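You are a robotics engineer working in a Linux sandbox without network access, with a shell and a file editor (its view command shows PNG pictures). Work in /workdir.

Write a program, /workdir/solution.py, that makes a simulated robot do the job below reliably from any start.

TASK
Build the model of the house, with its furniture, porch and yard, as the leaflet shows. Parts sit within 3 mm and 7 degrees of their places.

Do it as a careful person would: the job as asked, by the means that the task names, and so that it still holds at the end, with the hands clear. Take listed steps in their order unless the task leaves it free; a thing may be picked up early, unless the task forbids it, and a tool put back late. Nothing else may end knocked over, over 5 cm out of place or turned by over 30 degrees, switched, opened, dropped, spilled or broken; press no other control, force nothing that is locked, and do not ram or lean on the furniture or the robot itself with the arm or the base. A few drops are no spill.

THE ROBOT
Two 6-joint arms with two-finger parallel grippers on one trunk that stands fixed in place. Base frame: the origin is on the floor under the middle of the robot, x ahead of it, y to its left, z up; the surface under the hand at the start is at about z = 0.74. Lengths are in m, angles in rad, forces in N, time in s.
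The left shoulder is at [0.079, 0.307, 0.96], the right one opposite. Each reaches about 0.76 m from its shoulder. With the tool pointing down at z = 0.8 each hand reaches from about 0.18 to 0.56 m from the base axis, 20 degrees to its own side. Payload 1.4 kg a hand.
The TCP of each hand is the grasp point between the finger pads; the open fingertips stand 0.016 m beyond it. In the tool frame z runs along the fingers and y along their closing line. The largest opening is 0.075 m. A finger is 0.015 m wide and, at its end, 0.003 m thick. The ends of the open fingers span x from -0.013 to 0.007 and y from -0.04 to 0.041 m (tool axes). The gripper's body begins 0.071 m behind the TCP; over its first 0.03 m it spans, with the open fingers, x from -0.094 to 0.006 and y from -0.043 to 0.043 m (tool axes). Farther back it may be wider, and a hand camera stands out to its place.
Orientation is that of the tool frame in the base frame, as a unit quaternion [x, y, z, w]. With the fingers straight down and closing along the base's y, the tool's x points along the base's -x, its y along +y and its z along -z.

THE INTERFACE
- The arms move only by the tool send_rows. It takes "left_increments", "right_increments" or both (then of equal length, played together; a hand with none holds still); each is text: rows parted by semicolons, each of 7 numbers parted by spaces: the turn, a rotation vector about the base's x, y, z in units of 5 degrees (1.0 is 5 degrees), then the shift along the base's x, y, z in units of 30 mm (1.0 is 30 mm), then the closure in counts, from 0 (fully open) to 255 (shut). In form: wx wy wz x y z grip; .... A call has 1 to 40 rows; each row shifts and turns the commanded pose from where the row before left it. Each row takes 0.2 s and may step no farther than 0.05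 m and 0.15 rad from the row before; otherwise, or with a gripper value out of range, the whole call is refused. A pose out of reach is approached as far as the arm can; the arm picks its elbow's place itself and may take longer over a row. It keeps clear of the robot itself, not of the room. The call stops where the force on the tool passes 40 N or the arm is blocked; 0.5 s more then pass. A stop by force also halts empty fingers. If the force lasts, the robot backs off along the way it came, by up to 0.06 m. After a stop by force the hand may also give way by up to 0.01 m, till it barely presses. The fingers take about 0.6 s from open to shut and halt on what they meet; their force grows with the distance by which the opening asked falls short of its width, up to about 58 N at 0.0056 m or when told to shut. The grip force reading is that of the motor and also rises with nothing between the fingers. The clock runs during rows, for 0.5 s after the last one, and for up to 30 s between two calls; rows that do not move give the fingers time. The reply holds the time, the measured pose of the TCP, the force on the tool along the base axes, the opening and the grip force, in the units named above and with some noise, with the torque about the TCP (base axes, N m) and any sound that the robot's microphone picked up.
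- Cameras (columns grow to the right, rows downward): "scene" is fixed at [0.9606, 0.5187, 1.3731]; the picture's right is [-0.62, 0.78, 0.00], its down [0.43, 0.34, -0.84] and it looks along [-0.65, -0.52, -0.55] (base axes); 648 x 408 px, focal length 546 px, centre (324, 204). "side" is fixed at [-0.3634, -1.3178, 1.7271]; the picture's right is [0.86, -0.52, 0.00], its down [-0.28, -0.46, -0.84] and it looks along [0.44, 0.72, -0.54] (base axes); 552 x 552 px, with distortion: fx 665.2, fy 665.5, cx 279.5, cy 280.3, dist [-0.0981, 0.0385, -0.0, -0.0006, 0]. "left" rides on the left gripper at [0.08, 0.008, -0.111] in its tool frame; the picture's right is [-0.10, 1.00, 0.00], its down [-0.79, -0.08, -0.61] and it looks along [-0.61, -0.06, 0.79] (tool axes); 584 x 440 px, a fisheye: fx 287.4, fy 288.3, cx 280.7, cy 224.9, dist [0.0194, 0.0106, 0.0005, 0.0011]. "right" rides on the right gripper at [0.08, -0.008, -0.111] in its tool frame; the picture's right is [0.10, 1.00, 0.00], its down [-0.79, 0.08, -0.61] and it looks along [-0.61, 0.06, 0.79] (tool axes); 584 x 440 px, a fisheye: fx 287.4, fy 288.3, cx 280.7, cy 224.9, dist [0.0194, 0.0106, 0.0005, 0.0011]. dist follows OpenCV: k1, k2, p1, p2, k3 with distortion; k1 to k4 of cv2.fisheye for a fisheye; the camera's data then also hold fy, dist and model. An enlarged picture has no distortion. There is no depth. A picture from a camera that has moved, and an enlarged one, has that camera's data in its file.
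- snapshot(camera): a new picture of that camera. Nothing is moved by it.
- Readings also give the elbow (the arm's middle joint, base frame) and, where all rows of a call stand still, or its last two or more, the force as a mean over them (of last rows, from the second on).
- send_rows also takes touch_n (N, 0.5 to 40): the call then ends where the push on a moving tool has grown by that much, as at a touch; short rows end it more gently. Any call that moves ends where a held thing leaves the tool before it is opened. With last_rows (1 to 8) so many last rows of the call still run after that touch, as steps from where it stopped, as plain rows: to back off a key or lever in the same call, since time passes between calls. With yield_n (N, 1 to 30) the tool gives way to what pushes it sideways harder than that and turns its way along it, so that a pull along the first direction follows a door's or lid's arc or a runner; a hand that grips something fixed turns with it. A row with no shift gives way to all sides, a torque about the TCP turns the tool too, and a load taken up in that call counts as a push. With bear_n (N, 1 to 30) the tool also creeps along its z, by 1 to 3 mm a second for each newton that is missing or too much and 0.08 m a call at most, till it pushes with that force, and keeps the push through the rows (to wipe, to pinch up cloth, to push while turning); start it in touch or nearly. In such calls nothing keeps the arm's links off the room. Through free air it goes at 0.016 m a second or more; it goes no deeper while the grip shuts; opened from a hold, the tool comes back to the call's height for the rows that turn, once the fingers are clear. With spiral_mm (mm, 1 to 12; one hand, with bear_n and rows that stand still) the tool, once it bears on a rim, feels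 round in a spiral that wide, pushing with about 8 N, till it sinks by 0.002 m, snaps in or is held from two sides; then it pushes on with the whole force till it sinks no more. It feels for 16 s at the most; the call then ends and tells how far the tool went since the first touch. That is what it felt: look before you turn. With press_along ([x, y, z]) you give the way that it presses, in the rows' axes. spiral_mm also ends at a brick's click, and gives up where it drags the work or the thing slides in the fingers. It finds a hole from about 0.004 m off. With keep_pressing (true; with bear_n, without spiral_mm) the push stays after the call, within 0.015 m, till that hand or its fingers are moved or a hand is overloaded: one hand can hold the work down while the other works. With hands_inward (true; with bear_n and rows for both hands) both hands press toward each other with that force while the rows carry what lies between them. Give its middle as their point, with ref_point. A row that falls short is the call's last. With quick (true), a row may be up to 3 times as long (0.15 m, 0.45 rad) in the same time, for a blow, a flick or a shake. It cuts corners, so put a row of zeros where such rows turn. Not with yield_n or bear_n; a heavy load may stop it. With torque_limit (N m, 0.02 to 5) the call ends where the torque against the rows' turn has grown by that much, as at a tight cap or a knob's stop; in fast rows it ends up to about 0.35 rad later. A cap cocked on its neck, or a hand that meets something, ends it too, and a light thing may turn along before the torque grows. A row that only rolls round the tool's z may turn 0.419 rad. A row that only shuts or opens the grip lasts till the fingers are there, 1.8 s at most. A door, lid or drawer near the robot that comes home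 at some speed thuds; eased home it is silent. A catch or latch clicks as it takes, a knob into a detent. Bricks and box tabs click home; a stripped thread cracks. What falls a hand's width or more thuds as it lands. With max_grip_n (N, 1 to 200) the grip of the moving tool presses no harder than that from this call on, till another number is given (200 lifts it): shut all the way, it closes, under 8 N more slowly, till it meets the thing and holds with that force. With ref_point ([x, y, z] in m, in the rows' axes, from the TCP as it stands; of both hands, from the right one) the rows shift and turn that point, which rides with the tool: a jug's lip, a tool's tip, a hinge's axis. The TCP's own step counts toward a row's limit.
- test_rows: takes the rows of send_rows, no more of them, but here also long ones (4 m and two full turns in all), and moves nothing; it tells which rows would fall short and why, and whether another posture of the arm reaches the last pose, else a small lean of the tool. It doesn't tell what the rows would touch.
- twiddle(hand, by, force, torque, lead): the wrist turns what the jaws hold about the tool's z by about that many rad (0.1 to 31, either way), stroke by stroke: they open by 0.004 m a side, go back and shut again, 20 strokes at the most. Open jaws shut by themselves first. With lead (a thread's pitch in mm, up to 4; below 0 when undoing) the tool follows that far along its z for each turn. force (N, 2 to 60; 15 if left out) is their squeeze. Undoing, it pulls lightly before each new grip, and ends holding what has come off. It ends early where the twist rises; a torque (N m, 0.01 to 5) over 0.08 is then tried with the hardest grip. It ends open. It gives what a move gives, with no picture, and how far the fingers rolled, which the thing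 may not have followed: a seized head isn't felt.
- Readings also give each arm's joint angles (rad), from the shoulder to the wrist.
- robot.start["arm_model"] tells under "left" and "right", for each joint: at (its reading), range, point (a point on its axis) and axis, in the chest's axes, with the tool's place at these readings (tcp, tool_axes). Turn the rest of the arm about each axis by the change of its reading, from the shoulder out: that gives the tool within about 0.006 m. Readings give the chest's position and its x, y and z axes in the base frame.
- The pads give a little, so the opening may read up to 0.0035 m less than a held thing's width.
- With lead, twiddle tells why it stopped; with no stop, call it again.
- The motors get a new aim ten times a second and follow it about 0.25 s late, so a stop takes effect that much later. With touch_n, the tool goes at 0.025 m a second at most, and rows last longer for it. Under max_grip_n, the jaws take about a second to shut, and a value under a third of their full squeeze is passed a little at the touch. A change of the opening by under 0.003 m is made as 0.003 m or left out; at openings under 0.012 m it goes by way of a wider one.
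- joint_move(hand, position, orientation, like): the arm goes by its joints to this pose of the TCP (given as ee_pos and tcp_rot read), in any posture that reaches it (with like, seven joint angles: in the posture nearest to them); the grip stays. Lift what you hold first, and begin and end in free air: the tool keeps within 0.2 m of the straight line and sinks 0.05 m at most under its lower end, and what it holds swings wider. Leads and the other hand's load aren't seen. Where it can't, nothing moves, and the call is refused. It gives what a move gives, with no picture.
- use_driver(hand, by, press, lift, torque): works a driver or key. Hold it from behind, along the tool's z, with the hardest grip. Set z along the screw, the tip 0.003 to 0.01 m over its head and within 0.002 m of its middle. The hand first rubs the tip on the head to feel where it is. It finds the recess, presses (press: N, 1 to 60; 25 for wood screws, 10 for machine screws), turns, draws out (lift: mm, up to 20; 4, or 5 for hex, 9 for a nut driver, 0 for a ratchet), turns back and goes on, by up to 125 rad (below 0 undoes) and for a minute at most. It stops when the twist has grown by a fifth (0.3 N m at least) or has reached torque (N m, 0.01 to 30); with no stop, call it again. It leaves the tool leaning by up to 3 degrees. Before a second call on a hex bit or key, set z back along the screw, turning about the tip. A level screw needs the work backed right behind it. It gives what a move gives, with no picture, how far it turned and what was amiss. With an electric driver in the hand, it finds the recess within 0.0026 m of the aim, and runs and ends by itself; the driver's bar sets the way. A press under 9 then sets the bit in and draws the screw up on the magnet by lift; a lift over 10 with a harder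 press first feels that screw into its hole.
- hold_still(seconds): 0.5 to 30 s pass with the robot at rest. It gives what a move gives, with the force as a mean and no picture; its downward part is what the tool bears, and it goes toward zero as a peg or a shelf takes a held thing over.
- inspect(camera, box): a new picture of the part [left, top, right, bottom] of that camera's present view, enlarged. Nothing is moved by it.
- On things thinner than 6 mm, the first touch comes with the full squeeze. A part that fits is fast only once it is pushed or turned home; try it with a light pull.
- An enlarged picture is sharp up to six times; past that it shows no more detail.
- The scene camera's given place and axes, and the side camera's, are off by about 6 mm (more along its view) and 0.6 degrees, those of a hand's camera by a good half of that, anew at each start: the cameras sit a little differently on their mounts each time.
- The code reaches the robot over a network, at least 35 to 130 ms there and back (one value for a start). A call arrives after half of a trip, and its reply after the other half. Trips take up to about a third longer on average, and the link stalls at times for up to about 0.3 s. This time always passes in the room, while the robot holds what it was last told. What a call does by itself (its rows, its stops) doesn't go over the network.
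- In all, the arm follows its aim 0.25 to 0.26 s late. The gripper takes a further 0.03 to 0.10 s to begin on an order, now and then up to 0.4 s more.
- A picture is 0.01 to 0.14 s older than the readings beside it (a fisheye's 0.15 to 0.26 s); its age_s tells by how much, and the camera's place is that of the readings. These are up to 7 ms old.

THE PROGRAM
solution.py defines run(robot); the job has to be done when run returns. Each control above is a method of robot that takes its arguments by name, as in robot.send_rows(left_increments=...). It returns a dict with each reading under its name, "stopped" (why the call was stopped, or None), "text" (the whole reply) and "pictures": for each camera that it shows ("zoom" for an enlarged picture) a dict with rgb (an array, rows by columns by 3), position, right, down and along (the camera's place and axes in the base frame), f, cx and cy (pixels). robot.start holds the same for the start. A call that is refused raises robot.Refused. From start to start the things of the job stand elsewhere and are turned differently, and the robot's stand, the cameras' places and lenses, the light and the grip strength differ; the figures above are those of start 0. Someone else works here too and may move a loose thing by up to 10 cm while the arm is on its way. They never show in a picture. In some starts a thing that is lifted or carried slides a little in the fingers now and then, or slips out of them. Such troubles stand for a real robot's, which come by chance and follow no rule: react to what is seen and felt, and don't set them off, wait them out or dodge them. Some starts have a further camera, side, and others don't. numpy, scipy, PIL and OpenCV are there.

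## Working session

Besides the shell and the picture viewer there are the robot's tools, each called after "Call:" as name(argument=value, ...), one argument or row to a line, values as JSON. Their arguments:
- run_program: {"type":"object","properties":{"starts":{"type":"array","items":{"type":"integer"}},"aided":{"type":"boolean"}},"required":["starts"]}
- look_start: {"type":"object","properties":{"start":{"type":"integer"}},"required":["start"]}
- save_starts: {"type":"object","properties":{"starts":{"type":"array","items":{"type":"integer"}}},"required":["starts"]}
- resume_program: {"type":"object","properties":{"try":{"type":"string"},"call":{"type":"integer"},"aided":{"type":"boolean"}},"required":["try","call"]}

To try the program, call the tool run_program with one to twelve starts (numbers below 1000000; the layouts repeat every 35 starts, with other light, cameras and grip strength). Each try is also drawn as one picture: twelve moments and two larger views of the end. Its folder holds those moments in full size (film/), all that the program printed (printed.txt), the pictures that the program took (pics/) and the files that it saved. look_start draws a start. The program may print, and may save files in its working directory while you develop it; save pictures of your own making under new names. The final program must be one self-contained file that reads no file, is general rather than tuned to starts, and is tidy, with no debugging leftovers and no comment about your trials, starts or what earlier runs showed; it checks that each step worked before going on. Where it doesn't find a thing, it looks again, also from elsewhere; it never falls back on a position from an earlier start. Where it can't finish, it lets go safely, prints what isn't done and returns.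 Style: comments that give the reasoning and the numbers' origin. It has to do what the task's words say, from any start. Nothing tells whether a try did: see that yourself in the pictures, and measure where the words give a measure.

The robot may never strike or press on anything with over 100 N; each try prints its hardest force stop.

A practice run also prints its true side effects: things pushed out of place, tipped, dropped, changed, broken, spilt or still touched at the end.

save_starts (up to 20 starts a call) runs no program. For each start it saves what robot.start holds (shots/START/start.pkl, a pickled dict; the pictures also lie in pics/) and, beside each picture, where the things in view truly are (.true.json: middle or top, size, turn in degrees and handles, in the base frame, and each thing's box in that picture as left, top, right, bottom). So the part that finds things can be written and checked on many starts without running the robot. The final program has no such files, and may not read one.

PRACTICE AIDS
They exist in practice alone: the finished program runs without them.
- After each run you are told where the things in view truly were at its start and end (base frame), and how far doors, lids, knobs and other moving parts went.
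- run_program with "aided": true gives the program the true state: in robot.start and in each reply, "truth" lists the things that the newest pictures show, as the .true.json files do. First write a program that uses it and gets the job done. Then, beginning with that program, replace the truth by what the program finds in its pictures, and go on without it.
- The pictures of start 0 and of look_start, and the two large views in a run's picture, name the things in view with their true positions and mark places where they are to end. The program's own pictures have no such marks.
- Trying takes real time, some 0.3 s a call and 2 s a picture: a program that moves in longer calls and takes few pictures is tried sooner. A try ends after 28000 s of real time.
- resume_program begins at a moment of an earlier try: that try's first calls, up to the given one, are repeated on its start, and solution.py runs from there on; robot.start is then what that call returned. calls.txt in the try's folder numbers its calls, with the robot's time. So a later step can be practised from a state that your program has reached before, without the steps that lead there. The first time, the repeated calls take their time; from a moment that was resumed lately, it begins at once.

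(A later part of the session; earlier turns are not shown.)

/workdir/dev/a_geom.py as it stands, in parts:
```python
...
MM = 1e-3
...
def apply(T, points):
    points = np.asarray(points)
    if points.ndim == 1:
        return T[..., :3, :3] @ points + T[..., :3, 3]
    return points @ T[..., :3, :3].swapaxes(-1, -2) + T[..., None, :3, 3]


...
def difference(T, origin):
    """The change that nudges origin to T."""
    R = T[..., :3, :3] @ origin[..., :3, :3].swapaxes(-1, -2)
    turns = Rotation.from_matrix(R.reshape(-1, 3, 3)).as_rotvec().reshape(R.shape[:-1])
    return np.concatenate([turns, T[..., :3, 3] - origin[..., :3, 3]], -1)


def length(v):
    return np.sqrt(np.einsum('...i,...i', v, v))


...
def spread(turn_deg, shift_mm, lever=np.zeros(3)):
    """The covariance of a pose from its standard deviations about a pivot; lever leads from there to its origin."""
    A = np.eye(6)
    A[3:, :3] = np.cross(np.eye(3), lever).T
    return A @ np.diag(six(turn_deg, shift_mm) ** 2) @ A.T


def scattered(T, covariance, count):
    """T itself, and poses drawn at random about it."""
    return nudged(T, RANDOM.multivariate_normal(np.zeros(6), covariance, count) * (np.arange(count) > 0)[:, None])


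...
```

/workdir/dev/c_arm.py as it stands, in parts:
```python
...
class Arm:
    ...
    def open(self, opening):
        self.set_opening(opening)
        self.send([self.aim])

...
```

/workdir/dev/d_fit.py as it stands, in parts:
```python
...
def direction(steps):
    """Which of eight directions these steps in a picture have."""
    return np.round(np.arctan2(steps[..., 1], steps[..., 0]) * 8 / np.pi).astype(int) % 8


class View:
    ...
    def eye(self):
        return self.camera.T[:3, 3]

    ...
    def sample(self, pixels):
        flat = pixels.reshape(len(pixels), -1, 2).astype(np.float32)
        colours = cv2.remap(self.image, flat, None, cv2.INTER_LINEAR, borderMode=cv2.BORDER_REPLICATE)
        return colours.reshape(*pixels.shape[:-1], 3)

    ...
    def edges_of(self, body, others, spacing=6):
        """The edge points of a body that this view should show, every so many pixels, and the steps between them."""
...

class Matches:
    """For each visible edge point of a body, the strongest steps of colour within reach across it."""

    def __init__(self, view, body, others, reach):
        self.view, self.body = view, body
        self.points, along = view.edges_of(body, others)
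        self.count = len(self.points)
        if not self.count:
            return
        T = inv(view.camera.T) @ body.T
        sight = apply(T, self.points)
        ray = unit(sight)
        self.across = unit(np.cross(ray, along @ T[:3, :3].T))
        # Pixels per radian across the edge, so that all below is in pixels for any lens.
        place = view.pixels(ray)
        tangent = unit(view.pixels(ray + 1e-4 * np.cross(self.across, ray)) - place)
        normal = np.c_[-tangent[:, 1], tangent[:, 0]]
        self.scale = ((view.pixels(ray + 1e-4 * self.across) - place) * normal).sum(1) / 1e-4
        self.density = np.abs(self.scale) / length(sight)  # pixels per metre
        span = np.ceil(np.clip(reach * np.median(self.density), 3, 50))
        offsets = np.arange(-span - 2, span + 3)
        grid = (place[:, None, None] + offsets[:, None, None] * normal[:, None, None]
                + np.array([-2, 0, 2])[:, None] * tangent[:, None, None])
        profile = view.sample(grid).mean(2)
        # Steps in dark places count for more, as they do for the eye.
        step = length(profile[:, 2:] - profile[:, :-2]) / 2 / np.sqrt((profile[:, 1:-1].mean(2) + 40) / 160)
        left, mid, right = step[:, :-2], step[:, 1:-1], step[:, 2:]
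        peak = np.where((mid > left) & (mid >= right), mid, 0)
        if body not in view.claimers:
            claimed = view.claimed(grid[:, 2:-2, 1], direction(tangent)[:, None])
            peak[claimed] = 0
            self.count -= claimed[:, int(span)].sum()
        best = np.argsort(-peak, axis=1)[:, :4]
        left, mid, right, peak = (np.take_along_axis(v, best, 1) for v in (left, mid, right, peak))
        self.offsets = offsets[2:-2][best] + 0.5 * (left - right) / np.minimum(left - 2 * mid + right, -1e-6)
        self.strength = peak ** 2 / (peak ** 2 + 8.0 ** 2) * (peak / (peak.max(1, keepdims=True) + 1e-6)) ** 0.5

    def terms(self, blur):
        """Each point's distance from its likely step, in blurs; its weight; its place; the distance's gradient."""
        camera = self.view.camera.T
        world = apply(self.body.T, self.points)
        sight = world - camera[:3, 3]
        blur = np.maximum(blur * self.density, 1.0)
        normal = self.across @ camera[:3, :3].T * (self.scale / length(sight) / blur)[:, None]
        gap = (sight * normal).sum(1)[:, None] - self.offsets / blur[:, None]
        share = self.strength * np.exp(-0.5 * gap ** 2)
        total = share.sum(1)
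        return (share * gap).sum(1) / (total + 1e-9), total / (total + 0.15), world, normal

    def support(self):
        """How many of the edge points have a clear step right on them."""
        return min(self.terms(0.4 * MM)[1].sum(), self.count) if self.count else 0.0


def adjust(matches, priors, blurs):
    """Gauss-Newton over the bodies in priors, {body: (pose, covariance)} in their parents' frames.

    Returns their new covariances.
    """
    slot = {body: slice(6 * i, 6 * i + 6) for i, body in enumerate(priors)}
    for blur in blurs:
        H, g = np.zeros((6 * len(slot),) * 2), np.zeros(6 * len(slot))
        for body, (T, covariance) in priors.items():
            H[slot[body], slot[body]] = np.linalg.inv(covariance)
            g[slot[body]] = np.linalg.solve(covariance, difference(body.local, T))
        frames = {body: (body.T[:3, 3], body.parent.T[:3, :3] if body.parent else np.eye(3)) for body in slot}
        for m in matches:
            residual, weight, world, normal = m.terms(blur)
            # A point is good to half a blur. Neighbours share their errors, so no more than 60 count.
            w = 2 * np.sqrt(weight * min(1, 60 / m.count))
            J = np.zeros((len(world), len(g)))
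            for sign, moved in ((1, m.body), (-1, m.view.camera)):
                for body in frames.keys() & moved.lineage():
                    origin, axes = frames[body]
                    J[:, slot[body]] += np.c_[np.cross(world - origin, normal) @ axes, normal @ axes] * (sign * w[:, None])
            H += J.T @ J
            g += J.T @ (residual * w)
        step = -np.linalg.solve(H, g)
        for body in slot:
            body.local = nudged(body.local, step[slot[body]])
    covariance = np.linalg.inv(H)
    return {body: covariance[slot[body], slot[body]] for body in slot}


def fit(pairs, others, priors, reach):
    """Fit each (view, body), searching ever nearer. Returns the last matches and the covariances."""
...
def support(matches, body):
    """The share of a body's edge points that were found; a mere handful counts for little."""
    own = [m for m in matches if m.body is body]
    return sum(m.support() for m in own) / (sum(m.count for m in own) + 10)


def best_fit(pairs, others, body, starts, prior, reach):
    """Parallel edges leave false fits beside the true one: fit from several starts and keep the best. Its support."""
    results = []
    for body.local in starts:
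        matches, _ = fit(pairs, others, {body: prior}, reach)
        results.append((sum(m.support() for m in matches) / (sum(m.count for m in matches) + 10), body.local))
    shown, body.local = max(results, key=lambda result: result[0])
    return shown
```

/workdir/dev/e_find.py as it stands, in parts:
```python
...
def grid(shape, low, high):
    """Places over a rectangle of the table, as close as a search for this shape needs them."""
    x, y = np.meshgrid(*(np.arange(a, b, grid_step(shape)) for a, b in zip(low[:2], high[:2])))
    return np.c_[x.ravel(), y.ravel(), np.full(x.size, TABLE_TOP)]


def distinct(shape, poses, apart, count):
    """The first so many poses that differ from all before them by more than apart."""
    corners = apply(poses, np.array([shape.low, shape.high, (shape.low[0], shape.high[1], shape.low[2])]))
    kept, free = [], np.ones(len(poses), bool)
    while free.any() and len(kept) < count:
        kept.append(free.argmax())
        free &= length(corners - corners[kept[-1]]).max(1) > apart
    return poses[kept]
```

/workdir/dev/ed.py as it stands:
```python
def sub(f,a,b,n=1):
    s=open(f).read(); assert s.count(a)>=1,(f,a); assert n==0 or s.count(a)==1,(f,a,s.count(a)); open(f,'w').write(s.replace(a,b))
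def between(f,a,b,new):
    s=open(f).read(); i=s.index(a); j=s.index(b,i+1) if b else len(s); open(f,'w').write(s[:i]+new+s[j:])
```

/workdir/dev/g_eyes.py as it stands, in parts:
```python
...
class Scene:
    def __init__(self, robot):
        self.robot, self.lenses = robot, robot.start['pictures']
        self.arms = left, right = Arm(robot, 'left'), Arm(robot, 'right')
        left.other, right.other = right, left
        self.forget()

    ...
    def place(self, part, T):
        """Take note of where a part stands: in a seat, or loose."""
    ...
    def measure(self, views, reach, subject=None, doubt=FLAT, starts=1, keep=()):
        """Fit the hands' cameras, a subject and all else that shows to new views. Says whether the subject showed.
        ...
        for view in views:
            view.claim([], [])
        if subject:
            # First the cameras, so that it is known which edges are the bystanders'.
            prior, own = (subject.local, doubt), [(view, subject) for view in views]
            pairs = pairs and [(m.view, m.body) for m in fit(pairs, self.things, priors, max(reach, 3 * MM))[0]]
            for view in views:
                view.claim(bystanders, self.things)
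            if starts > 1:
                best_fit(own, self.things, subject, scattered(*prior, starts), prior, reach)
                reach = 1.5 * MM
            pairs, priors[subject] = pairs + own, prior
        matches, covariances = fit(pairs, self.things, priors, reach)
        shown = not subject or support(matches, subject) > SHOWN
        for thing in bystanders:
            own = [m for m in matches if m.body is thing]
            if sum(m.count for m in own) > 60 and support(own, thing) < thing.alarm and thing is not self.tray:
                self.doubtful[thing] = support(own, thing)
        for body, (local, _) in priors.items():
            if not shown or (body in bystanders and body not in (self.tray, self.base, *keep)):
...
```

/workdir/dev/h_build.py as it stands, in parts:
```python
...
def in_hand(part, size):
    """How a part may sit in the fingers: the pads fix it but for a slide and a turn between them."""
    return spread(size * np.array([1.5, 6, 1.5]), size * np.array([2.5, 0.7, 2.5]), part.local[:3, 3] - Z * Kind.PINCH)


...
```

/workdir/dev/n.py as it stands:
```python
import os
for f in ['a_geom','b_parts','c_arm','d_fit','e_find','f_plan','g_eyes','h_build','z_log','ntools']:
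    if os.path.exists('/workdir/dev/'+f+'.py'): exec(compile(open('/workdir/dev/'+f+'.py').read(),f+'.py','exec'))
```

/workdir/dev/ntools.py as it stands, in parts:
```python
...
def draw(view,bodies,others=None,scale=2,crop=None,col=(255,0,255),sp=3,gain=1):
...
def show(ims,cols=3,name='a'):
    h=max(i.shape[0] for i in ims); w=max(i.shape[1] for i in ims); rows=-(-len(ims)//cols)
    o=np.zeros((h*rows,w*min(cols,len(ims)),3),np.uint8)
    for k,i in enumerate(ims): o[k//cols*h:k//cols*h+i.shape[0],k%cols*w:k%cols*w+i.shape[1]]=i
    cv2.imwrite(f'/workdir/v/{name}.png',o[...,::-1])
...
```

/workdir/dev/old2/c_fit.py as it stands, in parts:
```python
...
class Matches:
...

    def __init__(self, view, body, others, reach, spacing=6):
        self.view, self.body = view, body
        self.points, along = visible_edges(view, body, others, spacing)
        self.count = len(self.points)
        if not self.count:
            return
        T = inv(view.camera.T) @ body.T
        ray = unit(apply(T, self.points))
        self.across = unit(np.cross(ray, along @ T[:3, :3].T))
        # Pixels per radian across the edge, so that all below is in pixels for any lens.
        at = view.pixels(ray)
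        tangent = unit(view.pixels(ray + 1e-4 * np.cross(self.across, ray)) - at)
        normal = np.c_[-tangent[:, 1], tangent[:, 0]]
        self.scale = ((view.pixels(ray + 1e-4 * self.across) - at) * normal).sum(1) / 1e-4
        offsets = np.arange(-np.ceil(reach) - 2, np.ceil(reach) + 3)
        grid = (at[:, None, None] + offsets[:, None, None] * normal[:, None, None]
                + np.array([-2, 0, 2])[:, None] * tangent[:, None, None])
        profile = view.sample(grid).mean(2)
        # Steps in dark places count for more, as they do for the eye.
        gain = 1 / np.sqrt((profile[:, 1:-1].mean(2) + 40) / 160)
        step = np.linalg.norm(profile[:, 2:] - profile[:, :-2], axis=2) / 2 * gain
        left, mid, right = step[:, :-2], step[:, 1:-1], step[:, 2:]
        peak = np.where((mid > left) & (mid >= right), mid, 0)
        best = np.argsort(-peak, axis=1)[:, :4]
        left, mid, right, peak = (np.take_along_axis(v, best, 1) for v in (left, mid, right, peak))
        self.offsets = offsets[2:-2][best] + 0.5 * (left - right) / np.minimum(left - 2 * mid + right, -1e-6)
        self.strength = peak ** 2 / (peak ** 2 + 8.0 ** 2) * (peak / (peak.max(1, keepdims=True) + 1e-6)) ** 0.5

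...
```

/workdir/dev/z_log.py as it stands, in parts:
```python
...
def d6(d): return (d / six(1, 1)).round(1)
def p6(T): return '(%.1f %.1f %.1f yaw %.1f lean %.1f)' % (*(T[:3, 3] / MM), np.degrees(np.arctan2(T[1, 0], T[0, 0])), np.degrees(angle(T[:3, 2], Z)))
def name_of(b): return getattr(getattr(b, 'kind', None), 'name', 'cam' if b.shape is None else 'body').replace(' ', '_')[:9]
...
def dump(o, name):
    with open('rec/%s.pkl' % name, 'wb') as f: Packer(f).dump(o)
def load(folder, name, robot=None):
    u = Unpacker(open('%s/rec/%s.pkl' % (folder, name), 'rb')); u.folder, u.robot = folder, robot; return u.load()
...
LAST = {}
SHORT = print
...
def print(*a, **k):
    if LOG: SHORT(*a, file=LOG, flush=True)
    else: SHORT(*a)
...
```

View /workdir/v/a.png

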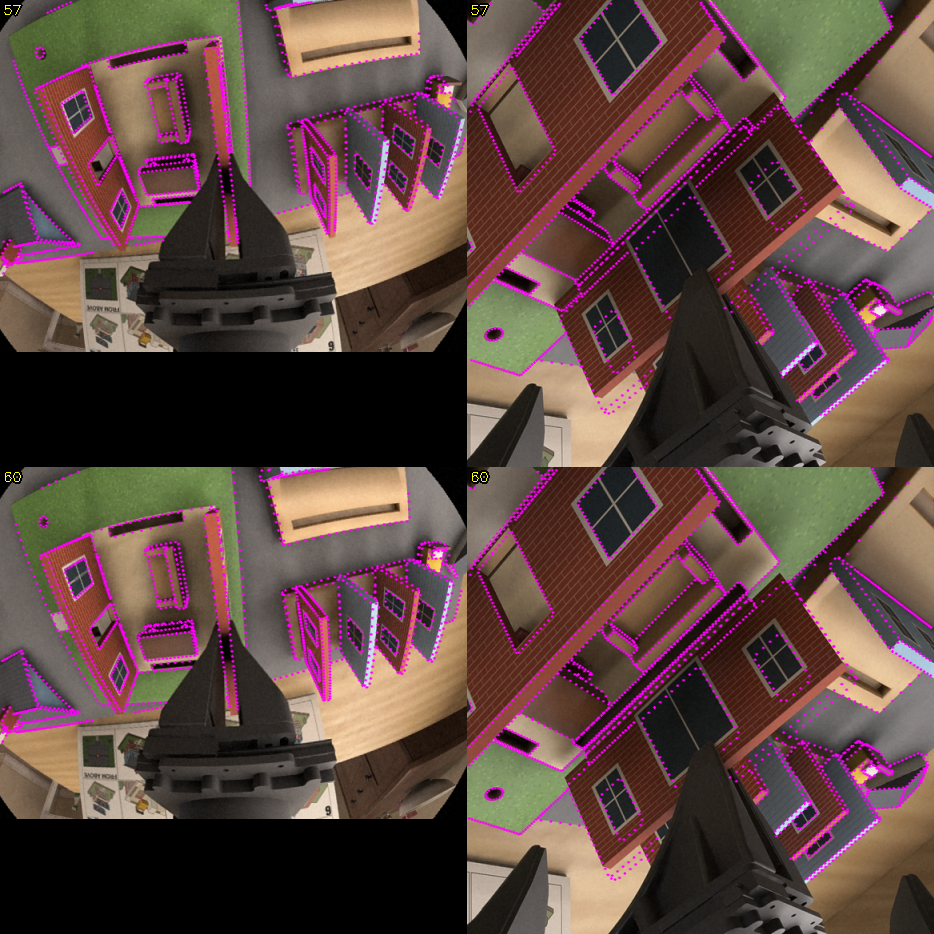

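```bash
cd /workdir/dev; cat > w4.py <<'E'
exec(open('n.py').read())
sc,a=load('/workdir/runs/023_start6','m060'); sc.measure(*a)
for t in sc.things[1:]: print(name_of(t),p6(t.T))
v=a[0][1]
show([draw(v,[],scale=1.3,gain=1.5),draw(v,[sc.held,sc.base],sc.things,scale=1.3,sp=7,gain=1.5)],2)
for arm in sc.arms: print(arm.name,p6(arm.hand.T),arm.q)
E
python3 w4.py
```

```text
  m1 c0 p[-1, -1] ok 1.0s lawn_base 0.78/806 long_bric 0.66/717 | cam[-0.01 -0.08  0.05  0.43  0.66  0.78] cam[ 0.03 -0.03  0.03 -0.1  -0.15  0.13] long_bric[-0.06 -0.04  0.04 -0.06  0.07  0.05]
lawn_base (395.8 -23.1 771.2 yaw -13.7 lean 0.0)
mat (365.9 -56.8 749.1 yaw -1.5 lean 0.1)
long_blue (242.3 196.1 761.7 yaw 88.5 lean 0.1)
doorway_w (389.5 -46.4 771.3 yaw 166.2 lean 0.1)
long_blue (332.3 193.7 761.6 yaw 88.5 lean 0.1)
long_bric (415.4 57.4 787.4 yaw 166.3 lean 0.2)
short_bri (480.6 124.9 761.4 yaw -1.5 lean 0.1)
short_blu (481.7 169.8 761.5 yaw -1.5 lean 0.1)
short_bri (482.9 214.8 761.5 yaw -1.5 lean 0.1)
short_blu (484.1 259.8 761.6 yaw -1.5 lean 0.1)
sign (230.2 -443.8 761.0 yaw 88.5 lean 0.1)
column (285.7 -445.3 761.0 yaw 88.5 lean 0.1)
tree (340.7 -446.7 760.9 yaw 88.5 lean 0.1)
tree (440.6 -449.3 760.8 yaw 88.5 lean 0.1)
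column (495.6 -450.7 760.8 yaw 88.5 lean 0.1)
roof (446.7 -315.7 754.9 yaw 87.5 lean 2.5)
upper_flo (263.7 -304.7 756.3 yaw -91.6 lean 0.2)
porch_roo (449.1 370.1 749.5 yaw 135.1 lean 0.2)
table (433.4 -3.6 770.8 yaw -13.8 lean 0.3)
bed (448.0 296.7 757.4 yaw 83.1 lean 1.1)
sofa (377.7 22.3 771.2 yaw -14.0 lean 0.9)
chimney_p (354.0 -400.4 755.8 yaw 26.4 lean 1.4)
left (416.1 56.8 841.8 yaw 166.4 lean 177.0) [0.604 0.745 1.363 1.058 1.55  0.358]
right (344.2 -90.3 974.7 yaw -157.4 lean 142.0) [ 0.471 -0.008  1.953  0.754  1.077  0.042]
```

View /workdir/v/a.png

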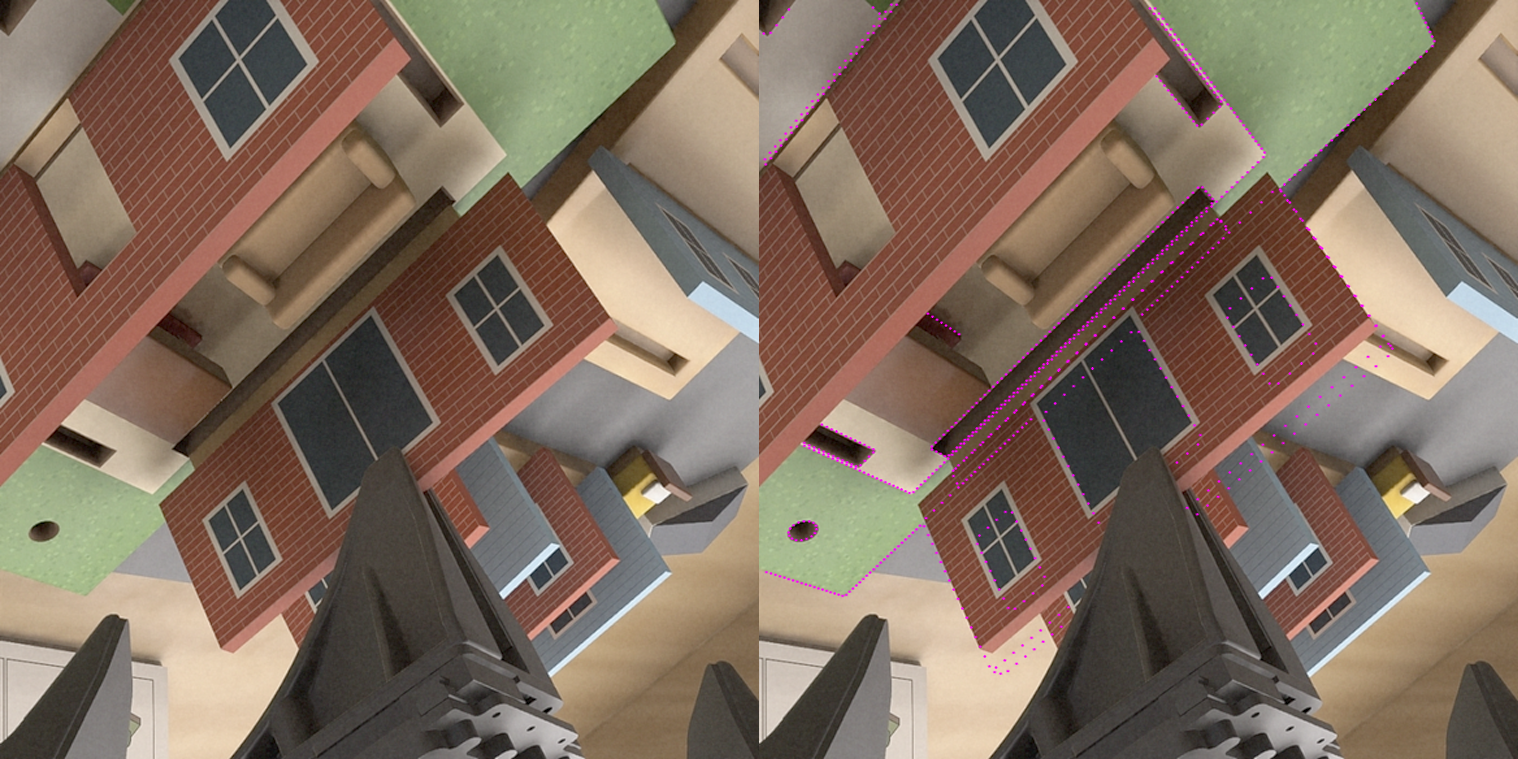

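```bash
cd /workdir/dev; ./lg 023_start6 176 195 | cut -c1-190 | head -40; cat > w4.py <<'E'
exec(open('n.py').read())
for n in (52,53,54,55,56,58,60):
    sc,a=load('/workdir/runs/023_start6','m%03d'%n)
    part=a[2]; views=a[0]
    if n==52: L0=part.local
    sc.measure(*a)
    own=[(v,part) for v in views]
    res=[]
    prior=(L0,in_hand(part,2.5))
    for s in scattered(*prior,40):
        part.local=s; m,_=fit(own,sc.things,{part:prior},4*MM)
        res.append((support(m,part),d6(difference(part.local,L0)),[round(x.support()/x.count,2) for x in m]))
    res.sort(key=lambda r:-r[0]); last=None;k=0
    for r in res:
        if last is None or np.abs(r[1]-last).max()>1:
            print('   %.2f'%r[0],r[1].round(1),r[2]); k+=1
            if k>3: break
        last=r[1]
E
python3 w4.py | cut -c1-150
```

```text
   glide c176 45 [0.2 0.2 -0.1 0.5 -0.9 0.3] lead [0 -14 14 -15 4 -7] F [0 0 0]
  m50 c178 p[69, 70] ok 1.1s lawn_base 0.83/1309 doorway_w 0.78/589 | cam[0 0 0 0.3 0.1 0.1] cam[0 0 0 0.1 0.2 0.2] doorway_w[0.2 0 0 0 0 0.1]
     rel [0.1 0 0 -0.5 0.6 0.1]
  result [0.1 0 0 -0.5 0.6 0.1] misfit 0.8 0.1
STEP c178 t405
 TAKE c178 left long_bric (377.3 192.6 761.6 yaw 88.5 lean 0.1) width 6.0 lean 0 [0 0 46]
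   travel left 2 5.3s [-0.1 0.2 0.3 -1.5 -1.3 -0.5]
  m51 c181 p[71] ok 0.6s lawn_base 0.72/82 long_bric 0.79/138 | cam[0.1 0.2 0 0.1 0.1 -0.6] long_bric[0 0.6 -0.1 -0.2 0.2 0.6]
   glide c182 37 [-0.2 -0.2 -0.4 0.6 -0.2 1.4] lead [-5 12 5 -13 -9 -9] F [0 0 0]
   fix c183 3 [0.2 0.4 -0.1 -1.2 0.9 -0.8] lead [-4 6 4 -15 -6 -1] F [-1 0 0]
   fix c184 2 [-0.4 -0.3 0.3 0.6 -0.8 0.6] lead [-2 2 1 -8 -2 -6] F [5 -3 -1]
   shut 5.3 36.4 [0.1 0 0 0.1 0.2 0 ]
   glide c186 19 [0.2 0.2 0 0.6 -0.2 -0.9] lead [-4 -6 0 0 -5 -7] F [0 -1 -1]
STEP c186 t418
 PUT c186 left long_bric seat (414.7 55.6 771.1 yaw -13.7 lean 0.0) lean 0
   travel left 2 6.6s [0.3 0.3 -0.4 -0.6 0 -0.3]
   travel right 1 2.7s [0 0.1 -0.3 0.9 0.8 -0.9]
  m52 c191 p[72, 73] ok 1.3s lawn_base 0.80/545 long_bric 0.81/415 | cam[0 0 0.1 0 0 0 ] cam[-0.1 -0.1 0 0.5 -0.3 -0.7] long_bric[0.4 0.5 0 -0.2 -0.4 0.9]
     rel [-0.3 0.8 -0.1 -0.3 0.4 78.9]
   glide c192 67 [-0.1 0.1 0 -0.2 0.7 -1 ] lead [0 3 7 -13 2 1] F [0 0 0]
  m53 c194 p[74, 75] ok 1.3s lawn_base 0.81/721 long_bric 0.71/721 | cam[0 0.1 0 0 0.5 -0.2] cam[0 0 0 0 -0.3 -0.2] long_bric[1.8 0.1 -0.1 0.3 -1.8 -1.8]
     rel [-1.9 0.2 0.1 -1.1 -1 11.9]
   fix c195 1 [-0.8 0.3 0 -0.3 0 1.8] lead [3 6 1 -6 10 4] F [0 0 0]
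  m1 c0 p[-1, -1] ok 1.3s lawn_base 0.80/543 long_bric 0.79/420 | cam[-0.05  0.04  0.07  0.03  0.01 -0.02] cam[-0.08 -0.13 -0.01  0.48 -0.27 -0.71] lo
   0.74 [ 2.6  0.5 -0.   0.  -2.6 -0.6] [np.float64(0.82), np.float64(0.73)]
   0.74 [ 1.2  0.8 -0.9  0.1 -1.7  0.3] [np.float64(0.64), np.float64(0.8)]
   0.72 [ 3.2  0.5 -0.   0.  -3.2 -1. ] [np.float64(0.81), np.float64(0.73)]
   0.62 [ 5.9  3.6  0.   2.9 -6.6  5.6] [np.float64(0.81), np.float64(0.55)]
  m2 c0 p[-1, -1] ok 0.6s lawn_base 0.81/721 long_bric 0.71/721 | cam[-0.05  0.09 -0.   -0.05  0.5  -0.21] cam[ 0.03  0.01 -0.02  0.03 -0.3  -0.16] lo
   0.71 [ 2.3  0.5 -0.   0.  -2.4 -1.1] [np.float64(0.81), np.float64(0.7)]
   0.61 [-4.3  0.3  0.2 -0.6  4.8 -3.5] [np.float64(0.64), np.float64(0.62)]
   0.59 [ 2.4  0.3  0.   7.4 -2.4 -1.2] [np.float64(0.77), np.float64(0.54)]
   0.58 [ 4.   3.6 -4.1  2.2 -7.3 -5.6] [np.float64(0.4), np.float64(0.63)]
  m3 c0 p[-1, -1] ok 1.0s lawn_base 0.81/704 long_bric 0.70/740 | cam[-0.02  0.05 -0.08 -0.19  0.23  0.61] cam[ 0.01 -0.02  0.    0.04 -0.07 -0.  ] lo
   0.70 [ 2.5  0.8 -0.1  0.3 -2.5 -1.6] [np.float64(0.77), np.float64(0.69)]
   0.64 [-0.2  0.9 -0.1  7.8  0.2  0.9] [np.float64(0.74), np.float64(0.64)]
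   0.63 [ 0.  -2.6  4.1 -1.6  1.1  1.8] [np.float64(0.41), np.float64(0.68)]
   0.57 [ 2.4  1.  -0.2 -1.7 -2.9  4.8] [np.float64(0.72), np.float64(0.53)]
  m4 c0 p[-1, -1] ok 1.1s lawn_base 0.80/543 long_bric 0.73/359 | cam[-0.11  0.04 -0.    0.02  0.17  0.06] cam[ 0.05 -0.04 -0.01  0.38 -0.15 -0.2 ] lo
   0.67 [ 0.3 -0.7  0.4 -1.   0.3 -0.6] [np.float64(0.77), np.float64(0.66)]
   0.65 [-0.  -1.   0.2 -1.2  0.4  1.5] [np.float64(0.69), np.float64(0.66)]
   0.59 [-5.  -2.8  1.6 -3.1  5.9  5.9] [np.float64(0.45), np.float64(0.66)]
   0.59 [  9.9  -0.6   0.1  -0.6 -10.7   6.9] [np.float64(0.61), np.float64(0.6)]
  m5 c0 p[-1, -1] ok 0.9s lawn_base 0.81/707 long_bric 0.64/714 | cam[-0.    0.07  0.01  0.05  0.29  0.02] cam[ 0.03  0.03 -0.03 -0.08 -0.11 -0.06] lo
   0.66 [ 1.4  1.5  0.2  0.2 -1.4  4.8] [np.float64(0.94), np.float64(0.63)]
   0.65 [ 2.  -0.8  0.1 -0.8 -1.6 -0.5] [np.float64(0.76), np.float64(0.65)]
   0.64 [-3.1  0.4  0.3 -0.7  3.2  8.7] [np.float64(0.63), np.float64(0.66)]
   0.54 [-4.5 -5.   0.9 -3.8  4.   6.2] [np.float64(0.5), np.float64(0.57)]
  m6 c0 p[-1, -1] ok 0.9s lawn_base 0.80/504 long_bric 0.66/418 | cam[-0.08 -0.03  0.09  0.31 -0.03  0.04] cam[ 0.05 -0.05 -0.04  0.41  0.19 -0.31] lo
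   0.69 [-1.2  0.7 -2.2  0.2 -1.3  6.8] [np.float64(0.53), np.float64(0.77)]
   0.66 [ 0.3 -0.8  0.2 -1.   0.2 -0.8] [np.float64(0.78), np.float64(0.64)]
   0.66 [ 0.4 -2.1 -0.1 -1.7  0.3 -2.6] [np.float64(0.8), np.float64(0.64)]
   0.64 [ 2.2 -1.7  0.  -1.2 -1.8 -2. ] [np.float64(0.79), np.float64(0.62)]
  m7 c0 p[-1, -1] ok 0.6s lawn_base 0.78/806 long_bric 0.66/717 | cam[-0.01 -0.08  0.05  0.43  0.66  0.78] cam[ 0.03 -0.03  0.03 -0.1  -0.15  0.13] lo
   0.67 [-0.8 -0.1 -1.9 -1.4 -0.8  6.4] [np.float64(0.54), np.float64(0.72)]
   0.65 [-0.  -0.9  0.2 -1.5  0.4  0.1] [np.float64(0.79), np.float64(0.63)]
   0.58 [ 0.8 -0.1  0.3 -1.2  0.6 -8.9] [np.float64(0.78), np.float64(0.56)]
   0.52 [-0.6  2.  -5.1 19.3  1.   8.2] [np.float64(0.42), np.float64(0.56)]
```

```bash
cd /workdir/dev; cp -r ../dev/*.py old5/ 2>/dev/null; mkdir -p old6; cp [a-h]_*.py z_*.py old6/; cat > bm.py <<'E'
exec(open('n.py').read())
# benchmark of the edge matcher: support of the true pose, best false support, share of starts that come home
import re
def cases():
    out=[]
    for run in ('023_start0','023_start9','023_start5','022_start6'):
        F='/workdir/runs/'+run
        for l in open(F+'/log.txt'):
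            m=re.match(r'  m(\d+) c(\d+) p\[.*?\] ok \S+ (.*?)\|',l)
            if m:
                s=[x for x in re.findall(r'(\S+) (\d\.\d\d)/(\d+)',m[3]) if x[0]!='lawn_base']
                if len(s)==1 and int(m[2])<900: out.append((F,int(m[1]),s[0][0],float(s[0][1])))
    return out
if not os.path.exists('bm_cases.pkl'):
    C=cases(); by={}
    for c in C: by.setdefault(c[2],[]).append(c)
    print({k:len(v) for k,v in by.items()})
    pick=[v[i] for v in by.values() for i in np.unique(np.linspace(0,len(v)-1,7).astype(int))]
    pickle.dump(pick,open('bm_cases.pkl','wb'))
pick=pickle.load(open('bm_cases.pkl','rb'))
for f in sys.argv[1:]: exec(open(f).read())
print_=SHORT; R={}
import io,contextlib
for F,n,name,s0 in pick:
    sc,a=load(F,'m%03d'%n)
    if len(a)<3 or a[2] is None: continue
    part=a[2]
    with contextlib.redirect_stdout(io.StringIO()): sc.measure(*a)
    true=LAST['s'].get(part,0); base=LAST['s'].get(sc.base,0) if LAST['k'].get(sc.base,0)>100 else np.nan
    L0=part.local; own=[(v,part) for v in a[0]]; held=part is sc.held
    prior=(L0,in_hand(part,1.2) if held else spread((.8,.8,3),(4,4,1),part.local[:3,3]*0))
    RANDOM=np.random.default_rng(n); false=0; home=0
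    for s in scattered(*prior,13)[1:]:
        part.local=s; m,_=fit(own,sc.things,{part:prior},4*MM); sup=support(m,part)
        d=length(apply(part.local,part.shape.corners)-apply(L0,part.shape.corners)).max()
        if d<1.2*MM: home+=1
        elif d>2.5*MM: false=max(false,sup)
    R.setdefault(name,[]).append((true,false,home/12,base))
for k,v in R.items():
    v=np.array(v); print_('%-10s true %.2f (min %.2f) false %.2f (max %.2f) gap min %.2f home %.2f base %.2f'%(k,v[:,0].mean(),v[:,0].min(),v[:,1].mean(),v[:,1].max(),(v[:,0]-v[:,1]).min(),v[:,2].mean(),np.nanmean(v[:,3])))
v=np.vstack(list(R.values())); print_('ALL',np.nanmean(v,0),v[:,0].min(),v[:,1].max())
E
export OMP_NUM_THREADS=1; time python3 bm.py 2>&1 | grep -v Warn
```

```text
{'roof': 4, 'sofa': 24, 'table': 26, 'doorway_w': 16, 'long_bric': 18, 'short_bri': 63, 'column': 38, 'porch_roo': 34, 'sign': 26, 'tree': 31, 'upper_flo': 20, 'bed': 16, 'short_blu': 6}
sofa       true 0.72 (min 0.62) false 0.54 (max 0.60) gap min 0.15 home 0.62 base 0.82
table      true 0.79 (min 0.75) false 0.59 (max 0.72) gap min 0.12 home 0.52 base 0.82
doorway_w  true 0.80 (min 0.77) false 0.70 (max 0.80) gap min -0.00 home 0.14 base 0.80
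long_bric  true 0.78 (min 0.70) false 0.70 (max 0.78) gap min 0.00 home 0.18 base 0.81
short_bri  true 0.78 (min 0.75) false 0.72 (max 0.84) gap min -0.09 home 0.30 base 0.80
column     true 0.76 (min 0.73) false 0.61 (max 0.69) gap min 0.09 home 0.48 base 0.81
porch_roo  true 0.79 (min 0.75) false 0.56 (max 0.65) gap min 0.13 home 0.60 base 0.78
sign       true 0.78 (min 0.68) false 0.67 (max 0.71) gap min -0.02 home 0.40 base 0.81
tree       true 0.76 (min 0.73) false 0.54 (max 0.74) gap min -0.00 home 0.31 base 0.74
upper_flo  true 0.82 (min 0.80) false 0.56 (max 0.66) gap min 0.18 home 0.56 base 0.77
bed        true 0.75 (min 0.63) false 0.60 (max 0.72) gap min 0.04 home 0.51 base 0.76
short_blu  true 0.77 (min 0.63) false 0.64 (max 0.80) gap min -0.16 home 0.40 base 0.71
ALL [0.775 0.617 0.422 0.793] 0.62203176427765 0.8427976916138404
real	1m32.858s
user	1m32.145s
sys	0m0.296s
```

```bash
cd /workdir/dev; cat > mv.py <<'E'
import inspect as _i
src=open('d_fit.py').read(); src=src[src.index('class Matches'):src.index('def adjust')]
W=float(os.environ.get('W',1.2)); K=float(os.environ.get('K',3)); P0=float(os.environ.get('P0',8)); E_=float(os.environ.get('E',.5)); F0=float(os.environ.get('F0',.15))
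src=src.replace("offsets = np.arange(-span - 2, span + 3)","w = int(np.clip(round(W * MM * np.median(self.density)), 2, 9)); offsets = np.arange(-span - w, span + w + 1)")
src=src.replace("""        step = length(profile[:, 2:] - profile[:, :-2]) / 2 / np.sqrt((profile[:, 1:-1].mean(2) + 40) / 160)
""","""        wide = length(profile[:, 2 * w:] - profile[:, :-2 * w])
        if w > 2: profile, grid, offsets = profile[:, w - 2:2 - w], grid[:, w - 2:2 - w], offsets[w - 2:2 - w]
        gain = 1 / np.sqrt((profile[:, 1:-1].mean(2) + 40) / 160)
        step = length(profile[:, 2:] - profile[:, :-2]) / 2 * gain
        wide = wide * gain[:, 1:-1]
""")
src=src.replace("peak = np.where((mid > left) & (mid >= right), mid, 0)","peak = np.where((mid > left) & (mid >= right), np.minimum(mid, wide / K), 0)")
src=src.replace("8.0 ** 2","P0 ** 2").replace("1e-6)) ** 0.5","1e-6)) ** E_").replace("(total + 0.15)","(total + F0)")
exec(src)
E
export OMP_NUM_THREADS=1; (W=1.2 K=3 python3 bm.py mv.py 2>&1 | grep -v Warn > /tmp/a.txt &  W=1.2 K=5 E=1 F0=.25 python3 bm.py mv.py 2>&1 | grep -v Warn > /tmp/b.txt; wait); cat /tmp/a.txt /tmp/b.txt
```

```text
sofa       true 0.70 (min 0.58) false 0.53 (max 0.60) gap min 0.14 home 0.60 base 0.82
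table      true 0.77 (min 0.73) false 0.57 (max 0.67) gap min 0.12 home 0.50 base 0.81
doorway_w  true 0.79 (min 0.77) false 0.69 (max 0.80) gap min -0.00 home 0.21 base 0.80
long_bric  true 0.78 (min 0.69) false 0.66 (max 0.78) gap min -0.01 home 0.31 base 0.80
short_bri  true 0.78 (min 0.75) false 0.71 (max 0.84) gap min -0.10 home 0.35 base 0.79
column     true 0.74 (min 0.70) false 0.58 (max 0.64) gap min 0.08 home 0.48 base 0.80
porch_roo  true 0.75 (min 0.62) false 0.48 (max 0.61) gap min 0.12 home 0.60 base 0.77
sign       true 0.77 (min 0.67) false 0.62 (max 0.70) gap min -0.02 home 0.46 base 0.80
tree       true 0.75 (min 0.71) false 0.50 (max 0.73) gap min 0.00 home 0.31 base 0.74
upper_flo  true 0.82 (min 0.80) false 0.54 (max 0.64) gap min 0.19 home 0.58 base 0.76
bed        true 0.73 (min 0.60) false 0.58 (max 0.74) gap min 0.03 home 0.50 base 0.76
short_blu  true 0.79 (min 0.78) false 0.60 (max 0.78) gap min -0.01 home 0.53 base 0.71
ALL [0.764 0.587 0.453 0.783] 0.5801656178929074 0.8448412825494177
sofa       true 0.57 (min 0.43) false 0.40 (max 0.47) gap min 0.13 home 0.58 base 0.72
table      true 0.64 (min 0.56) false 0.47 (max 0.66) gap min -0.02 home 0.48 base 0.70
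doorway_w  true 0.69 (min 0.65) false 0.55 (max 0.71) gap min -0.00 home 0.25 base 0.68
long_bric  true 0.68 (min 0.52) false 0.55 (max 0.69) gap min -0.02 home 0.36 base 0.67
short_bri  true 0.67 (min 0.63) false 0.54 (max 0.74) gap min -0.10 home 0.38 base 0.67
column     true 0.62 (min 0.53) false 0.48 (max 0.53) gap min 0.07 home 0.48 base 0.68
porch_roo  true 0.62 (min 0.43) false 0.40 (max 0.51) gap min 0.09 home 0.60 base 0.64
sign       true 0.67 (min 0.57) false 0.53 (max 0.63) gap min -0.02 home 0.46 base 0.68
tree       true 0.64 (min 0.57) false 0.38 (max 0.55) gap min 0.04 home 0.40 base 0.60
upper_flo  true 0.72 (min 0.70) false 0.46 (max 0.54) gap min 0.19 home 0.61 base 0.61
bed        true 0.61 (min 0.44) false 0.49 (max 0.64) gap min 0.00 home 0.48 base 0.56
short_blu  true 0.68 (min 0.67) false 0.51 (max 0.69) gap min -0.01 home 0.54 base 0.56
ALL [0.648 0.479 0.469 0.657] 0.4258130470485217 0.7422879880812937
```

```bash
cd /workdir/dev; python3 - <<'E'
s=open('bm.py').read()
s=s.replace("elif d>2.5*MM: false=max(false,sup)","elif d>2.5*MM and sup>false: false,fd,fs=sup,d6(difference(part.local,L0)).round(1),[(round(float(x.support())),int(x.count)) for x in m]")
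s=s.replace("    R.setdefault","    if os.environ.get('V') and true-false<.07: print_(F[-10:],n,name,len(own),'held' if held else '','%.2f %.2f'%(true,false),fd,fs)\n    R.setdefault")
open('bm.py','w').write(s)
E
export OMP_NUM_THREADS=1; V=1 W=1.2 K=5 E=1 F0=.25 python3 bm.py mv.py 2>&1 | grep -v Warn | head -30
```

```text
023_start0 47 table 1  0.64 0.66 [-0.2 -3.1  0.2  1.7 -0.2 -2.1] [(65, 89)]
023_start0 62 doorway_w 1  0.71 0.71 [-0.3  2.9 -0.1 -3.1 -0.3  0.2] [(110, 144)]
023_start9 58 doorway_w 1  0.65 0.65 [-0.5  0.1  0.1 -0.  -1.9  1.8] [(123, 181)]
023_start0 67 long_bric 1  0.71 0.69 [ 0.1  0.1 -0.  -0.   3.4  1.7] [(106, 143)]
023_start9 63 long_bric 1  0.52 0.54 [-0.7 -0.2 -0.   0.4 -2.6  1.2] [(96, 167)]
023_start0 85 short_bri 2 held 0.64 0.74 [-1.9 -0.   0.2  0.1  1.9  1.4] [(100, 148), (264, 332)]
023_start5 83 short_bri 2  0.68 0.68 [-0.1  2.7  0.3  2.8 -0.3  2. ] [(84, 171), (208, 245)]
023_start9 97 column 2 held 0.53 0.46 [-0.6 -0.3  0.6 -0.8  0.  -4. ] [(74, 170), (29, 44)]
023_start0 109 sign 1  0.61 0.63 [ 0.3 -0.1  0.3  2.1  0.  -2.5] [(36, 47)]
023_start9 114 tree 2  0.59 0.55 [ 1.6 -1.5  2.8 -0.5 -0.5  2.4] [(108, 162), (7, 38)]
023_start0 184 bed 1  0.59 0.55 [ 0.8 -0.7 -0.1  4.8  0.8 -2.7] [(38, 59)]
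023_start0 186 bed 2 held 0.68 0.64 [ 0.5  1.3  0.3 -0.9  0.2  1.8] [(349, 496), (48, 116)]
023_start9 188 bed 1  0.44 0.44 [-0.9 -0.   0.1  1.  -1.8  1.6] [(101, 221)]
023_start5 94 short_blu 1  0.68 0.69 [-0.1  1.2 -0.1 -3.   0.   2.7] [(107, 146)]
sofa       true 0.57 (min 0.43) false 0.40 (max 0.47) gap min 0.13 home 0.58 base 0.72
table      true 0.64 (min 0.56) false 0.47 (max 0.66) gap min -0.02 home 0.48 base 0.70
doorway_w  true 0.69 (min 0.65) false 0.55 (max 0.71) gap min -0.00 home 0.25 base 0.68
long_bric  true 0.68 (min 0.52) false 0.55 (max 0.69) gap min -0.02 home 0.36 base 0.67
short_bri  true 0.67 (min 0.63) false 0.54 (max 0.74) gap min -0.10 home 0.38 base 0.67
column     true 0.62 (min 0.53) false 0.48 (max 0.53) gap min 0.07 home 0.48 base 0.68
porch_roo  true 0.62 (min 0.43) false 0.40 (max 0.51) gap min 0.09 home 0.60 base 0.64
sign       true 0.67 (min 0.57) false 0.53 (max 0.63) gap min -0.02 home 0.46 base 0.68
tree       true 0.64 (min 0.57) false 0.38 (max 0.55) gap min 0.04 home 0.40 base 0.60
upper_flo  true 0.72 (min 0.70) false 0.46 (max 0.54) gap min 0.19 home 0.61 base 0.61
bed        true 0.61 (min 0.44) false 0.49 (max 0.64) gap min 0.00 home 0.48 base 0.56
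short_blu  true 0.68 (min 0.67) false 0.51 (max 0.69) gap min -0.01 home 0.54 base 0.56
ALL [0.648 0.479 0.469 0.657] 0.4258130470485217 0.7422879880812937
```

```bash
cd /workdir/dev; python3 - <<'E'
from ed import *
s=open('d_fit.py').read()
a=s.index("        span = np.ceil(np.clip(reach"); b=s.index("    def support(self):")
s=s[:a]+'''        span, side = (int(np.clip(np.ceil(size * np.median(self.density)), *limits)) for size, limits in ((reach, (3, 60)), (MM, (2, 9))))
        grid = (place[:, None, None] + np.arange(-span - side, span + side + 1)[:, None, None] * normal[:, None, None]
                + np.array([-2, 0, 2])[:, None] * tangent[:, None, None])
        profile = view.sample(grid).mean(2)

        def steps(over, shift=0):
            before, here, after = (profile[:, side + shift + k:][:, :2 * span + 1] for k in (-over, 0, over))
            # Steps in dark places count for more, as they do for the eye.
            return length(after - before) / np.sqrt((here.mean(2) + 40) / 160)

        left, mid, right = (steps(1, shift) / 2 for shift in (-1, 0, 1))
        # The mortar lines make steps too, but a millimetre off them both sides are alike.
        peak = np.where((mid > left) & (mid >= right), np.minimum(mid, steps(side) / KK), 0)
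        if body not in view.claimers:
            claimed = view.claimed(grid[:, side:-side, 1], direction(tangent)[:, None])
            peak[claimed] = 0
            self.count -= claimed[:, span].sum()
        best = np.argsort(-peak, axis=1)[:, :4 + span // 12]
        left, mid, right, peak = (np.take_along_axis(v, best, 1) for v in (left, mid, right, peak))
        self.offsets = best - span + 0.5 * (left - right) / np.minimum(left - 2 * mid + right, -1e-6)
        self.strength = peak ** 2 / (peak ** 2 + P0 ** 2) * (peak / (peak.max(1, keepdims=True) + 1e-6)) ** EE

    def terms(self, blur):
        """Each point's distance from its likely step, in blurs; its weight; its place; the distance's gradient."""
        camera = self.view.camera.T
        world = apply(self.body.T, self.points)
        sight = world - camera[:3, 3]
        blur = np.maximum(blur * self.density, 1.0)
        normal = self.across @ camera[:3, :3].T * (self.scale / length(sight) / blur)[..., None]
        gap = (sight * normal).sum(-1)[..., None] - self.offsets / blur[:, None]
        share = self.strength * np.exp(-0.5 * gap ** 2)
        total = share.sum(-1)
        return (share * gap).sum(-1) / (total + 1e-9), total / (total + F0), world, normal

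'''+s[b:]
s=s.replace("class Matches:","import os\nKK, P0, EE, F0 = (float(os.environ.get(k, v)) for k, v in (('K', 4), ('P0', 8), ('E', 0.7), ('F0', 0.2)))\nclass Matches:")
a=s.index("def best_fit")
s=s[:a]+'''def distinct(shape, poses, apart, count):
    """The first so many poses that differ from all before them by more than apart."""
    corners = apply(poses, np.array([shape.low, shape.high, (shape.low[0], shape.high[1], shape.low[2])]))
    kept, free = [], np.ones(len(poses), bool)
    while free.any() and len(kept) < count:
        kept.append(free.argmax())
        free &= length(corners - corners[kept[-1]]).max(1) > apart
    return poses[kept]


def best_fit(pairs, others, body, prior, reach):
    """Parallel edges leave false fits beside the true one: fit from the likeliest of many poses, and keep the best."""
    shape, poses = pairs[0][1].shape, scattered(*prior, 1000)
    matches = [m for m in (Matches(view, seen, others, reach, 14) for view, seen in pairs) if m.count > 3]
    for blur, count in ((reach / 6, 50), (reach / 10, 5)):
        body.local = poses
        votes = sum((m.terms(blur)[1].sum(-1) for m in matches), np.zeros(len(poses)))
        best = distinct(shape, poses[np.argsort(-votes)], 2.5 * MM, count)
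        poses = np.concatenate([scattered(T, prior[1] / 12, 14) for T in best])
    results = []
    for body.local in (prior[0], *best):
        matches, _ = fit(pairs, others, {body: prior}, 2.5 * MM)
        results.append((sum(m.support() for m in matches) / (sum(m.count for m in matches) + 10), body.local))
    shown, body.local = max(results, key=lambda result: result[0])
    return shown
'''
s=s.replace("def __init__(self, view, body, others, reach):\n        self.view, self.body = view, body\n        self.points, along = view.edges_of(body, others)","def __init__(self, view, body, others, reach, spacing=6):\n        self.view, self.body = view, body\n        self.points, along = view.edges_of(body, others, spacing)")
open('d_fit.py','w').write(s)
s=open('e_find.py').read(); s=s[:s.index("\n\ndef distinct")]; open('e_find.py','w').write(s)
s=open('g_eyes.py').read()
s=s.replace("""            if starts > 1:
                best_fit(own, self.things, subject, scattered(*prior, starts), prior, reach)
                reach = 1.5 * MM
""","""            if starts > 1:
                best_fit(own, self.things, subject, prior, 3 * reach)
                reach = 1.5 * MM
""")
open('g_eyes.py','w').write(s)
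E
cat > w4.py <<'E'
exec(open('n.py').read())
for n in (52,53,54,55,56,58,60):
    sc,a=load('/workdir/runs/023_start6','m%03d'%n)
    part=a[2]; views=a[0]
    if n==52: L0=part.local
    part.local=L0
    t=time.time(); sc.measure(views,5*MM,part,in_hand(part,1.8),9)
E
python3 w4.py | cut -c1-250 | sed 's/  */ /g'
```

```text
 m1 c0 p[-1, -1] ok 1.5s lawn_base 0.73/536 long_bric 0.76/410 | cam[-0.05 0.08 0.09 0.11 0.07 0.13] cam[-0.09 -0.15 -0.02 0.35 -0.2 -0.69] long_bric[ 0.39 0.41 0. -0.23 -0.39 1. ]
 m2 c0 p[-1, -1] ok 1.5s lawn_base 0.74/692 long_bric 0.77/669 | cam[-0.05 0.08 -0.01 -0.02 0.44 -0.31] cam[ 0.02 -0.01 -0.02 0.07 -0.14 -0.27] long_bric[-0.01 0.41 -0.02 -0.15 0.02 0.86]
 m3 c0 p[-1, -1] ok 1.6s lawn_base 0.74/654 long_bric 0.77/700 | cam[-0.03 0.05 -0.08 -0.21 0.15 0.56] cam[ 0. -0.04 0.01 0.08 0.09 -0.21] long_bric[-0.17 0.75 -0.02 0.11 0.2 0.88]
 m4 c0 p[-1, -1] ok 1.3s lawn_base 0.73/508 long_bric 0.75/423 | cam[-0.09 0.03 -0. -0.01 -0.06 -0.07] cam[ 0.04 -0.04 -0.01 0.36 -0.01 -0.15] long_bric[-0.07 -0.64 0.1 -0.97 0.03 7.52]
 m5 c0 p[-1, -1] ok 1.5s lawn_base 0.74/684 long_bric 0.75/574 | cam[ 0. 0.02 -0.01 -0.04 0.21 -0.13] cam[ 0.03 0.04 -0.04 -0.04 -0.03 -0.03] long_bric[ 0.07 -0.6 0.03 -0.95 -0.14 7.48]
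 m6 c0 p[-1, -1] ok 1.4s lawn_base 0.73/498 long_bric 0.75/419 | cam[-0.08 -0.07 0.08 0.2 -0.05 -0.06] cam[ 0.04 -0.03 -0.07 0.38 0.14 -0.14] long_bric[-0.01 -0.64 0.11 -1.06 -0.05 7.73]
 m7 c0 p[-1, -1] ok 1.5s lawn_base 0.74/694 long_bric 0.75/616 | cam[-0.01 -0.1 0.04 0.4 0.59 0.64] cam[ 0.02 -0.02 0.03 -0.07 -0.09 0.05] long_bric[-0.32 -1.72 0.05 -2.04 0.3 7.48]
```

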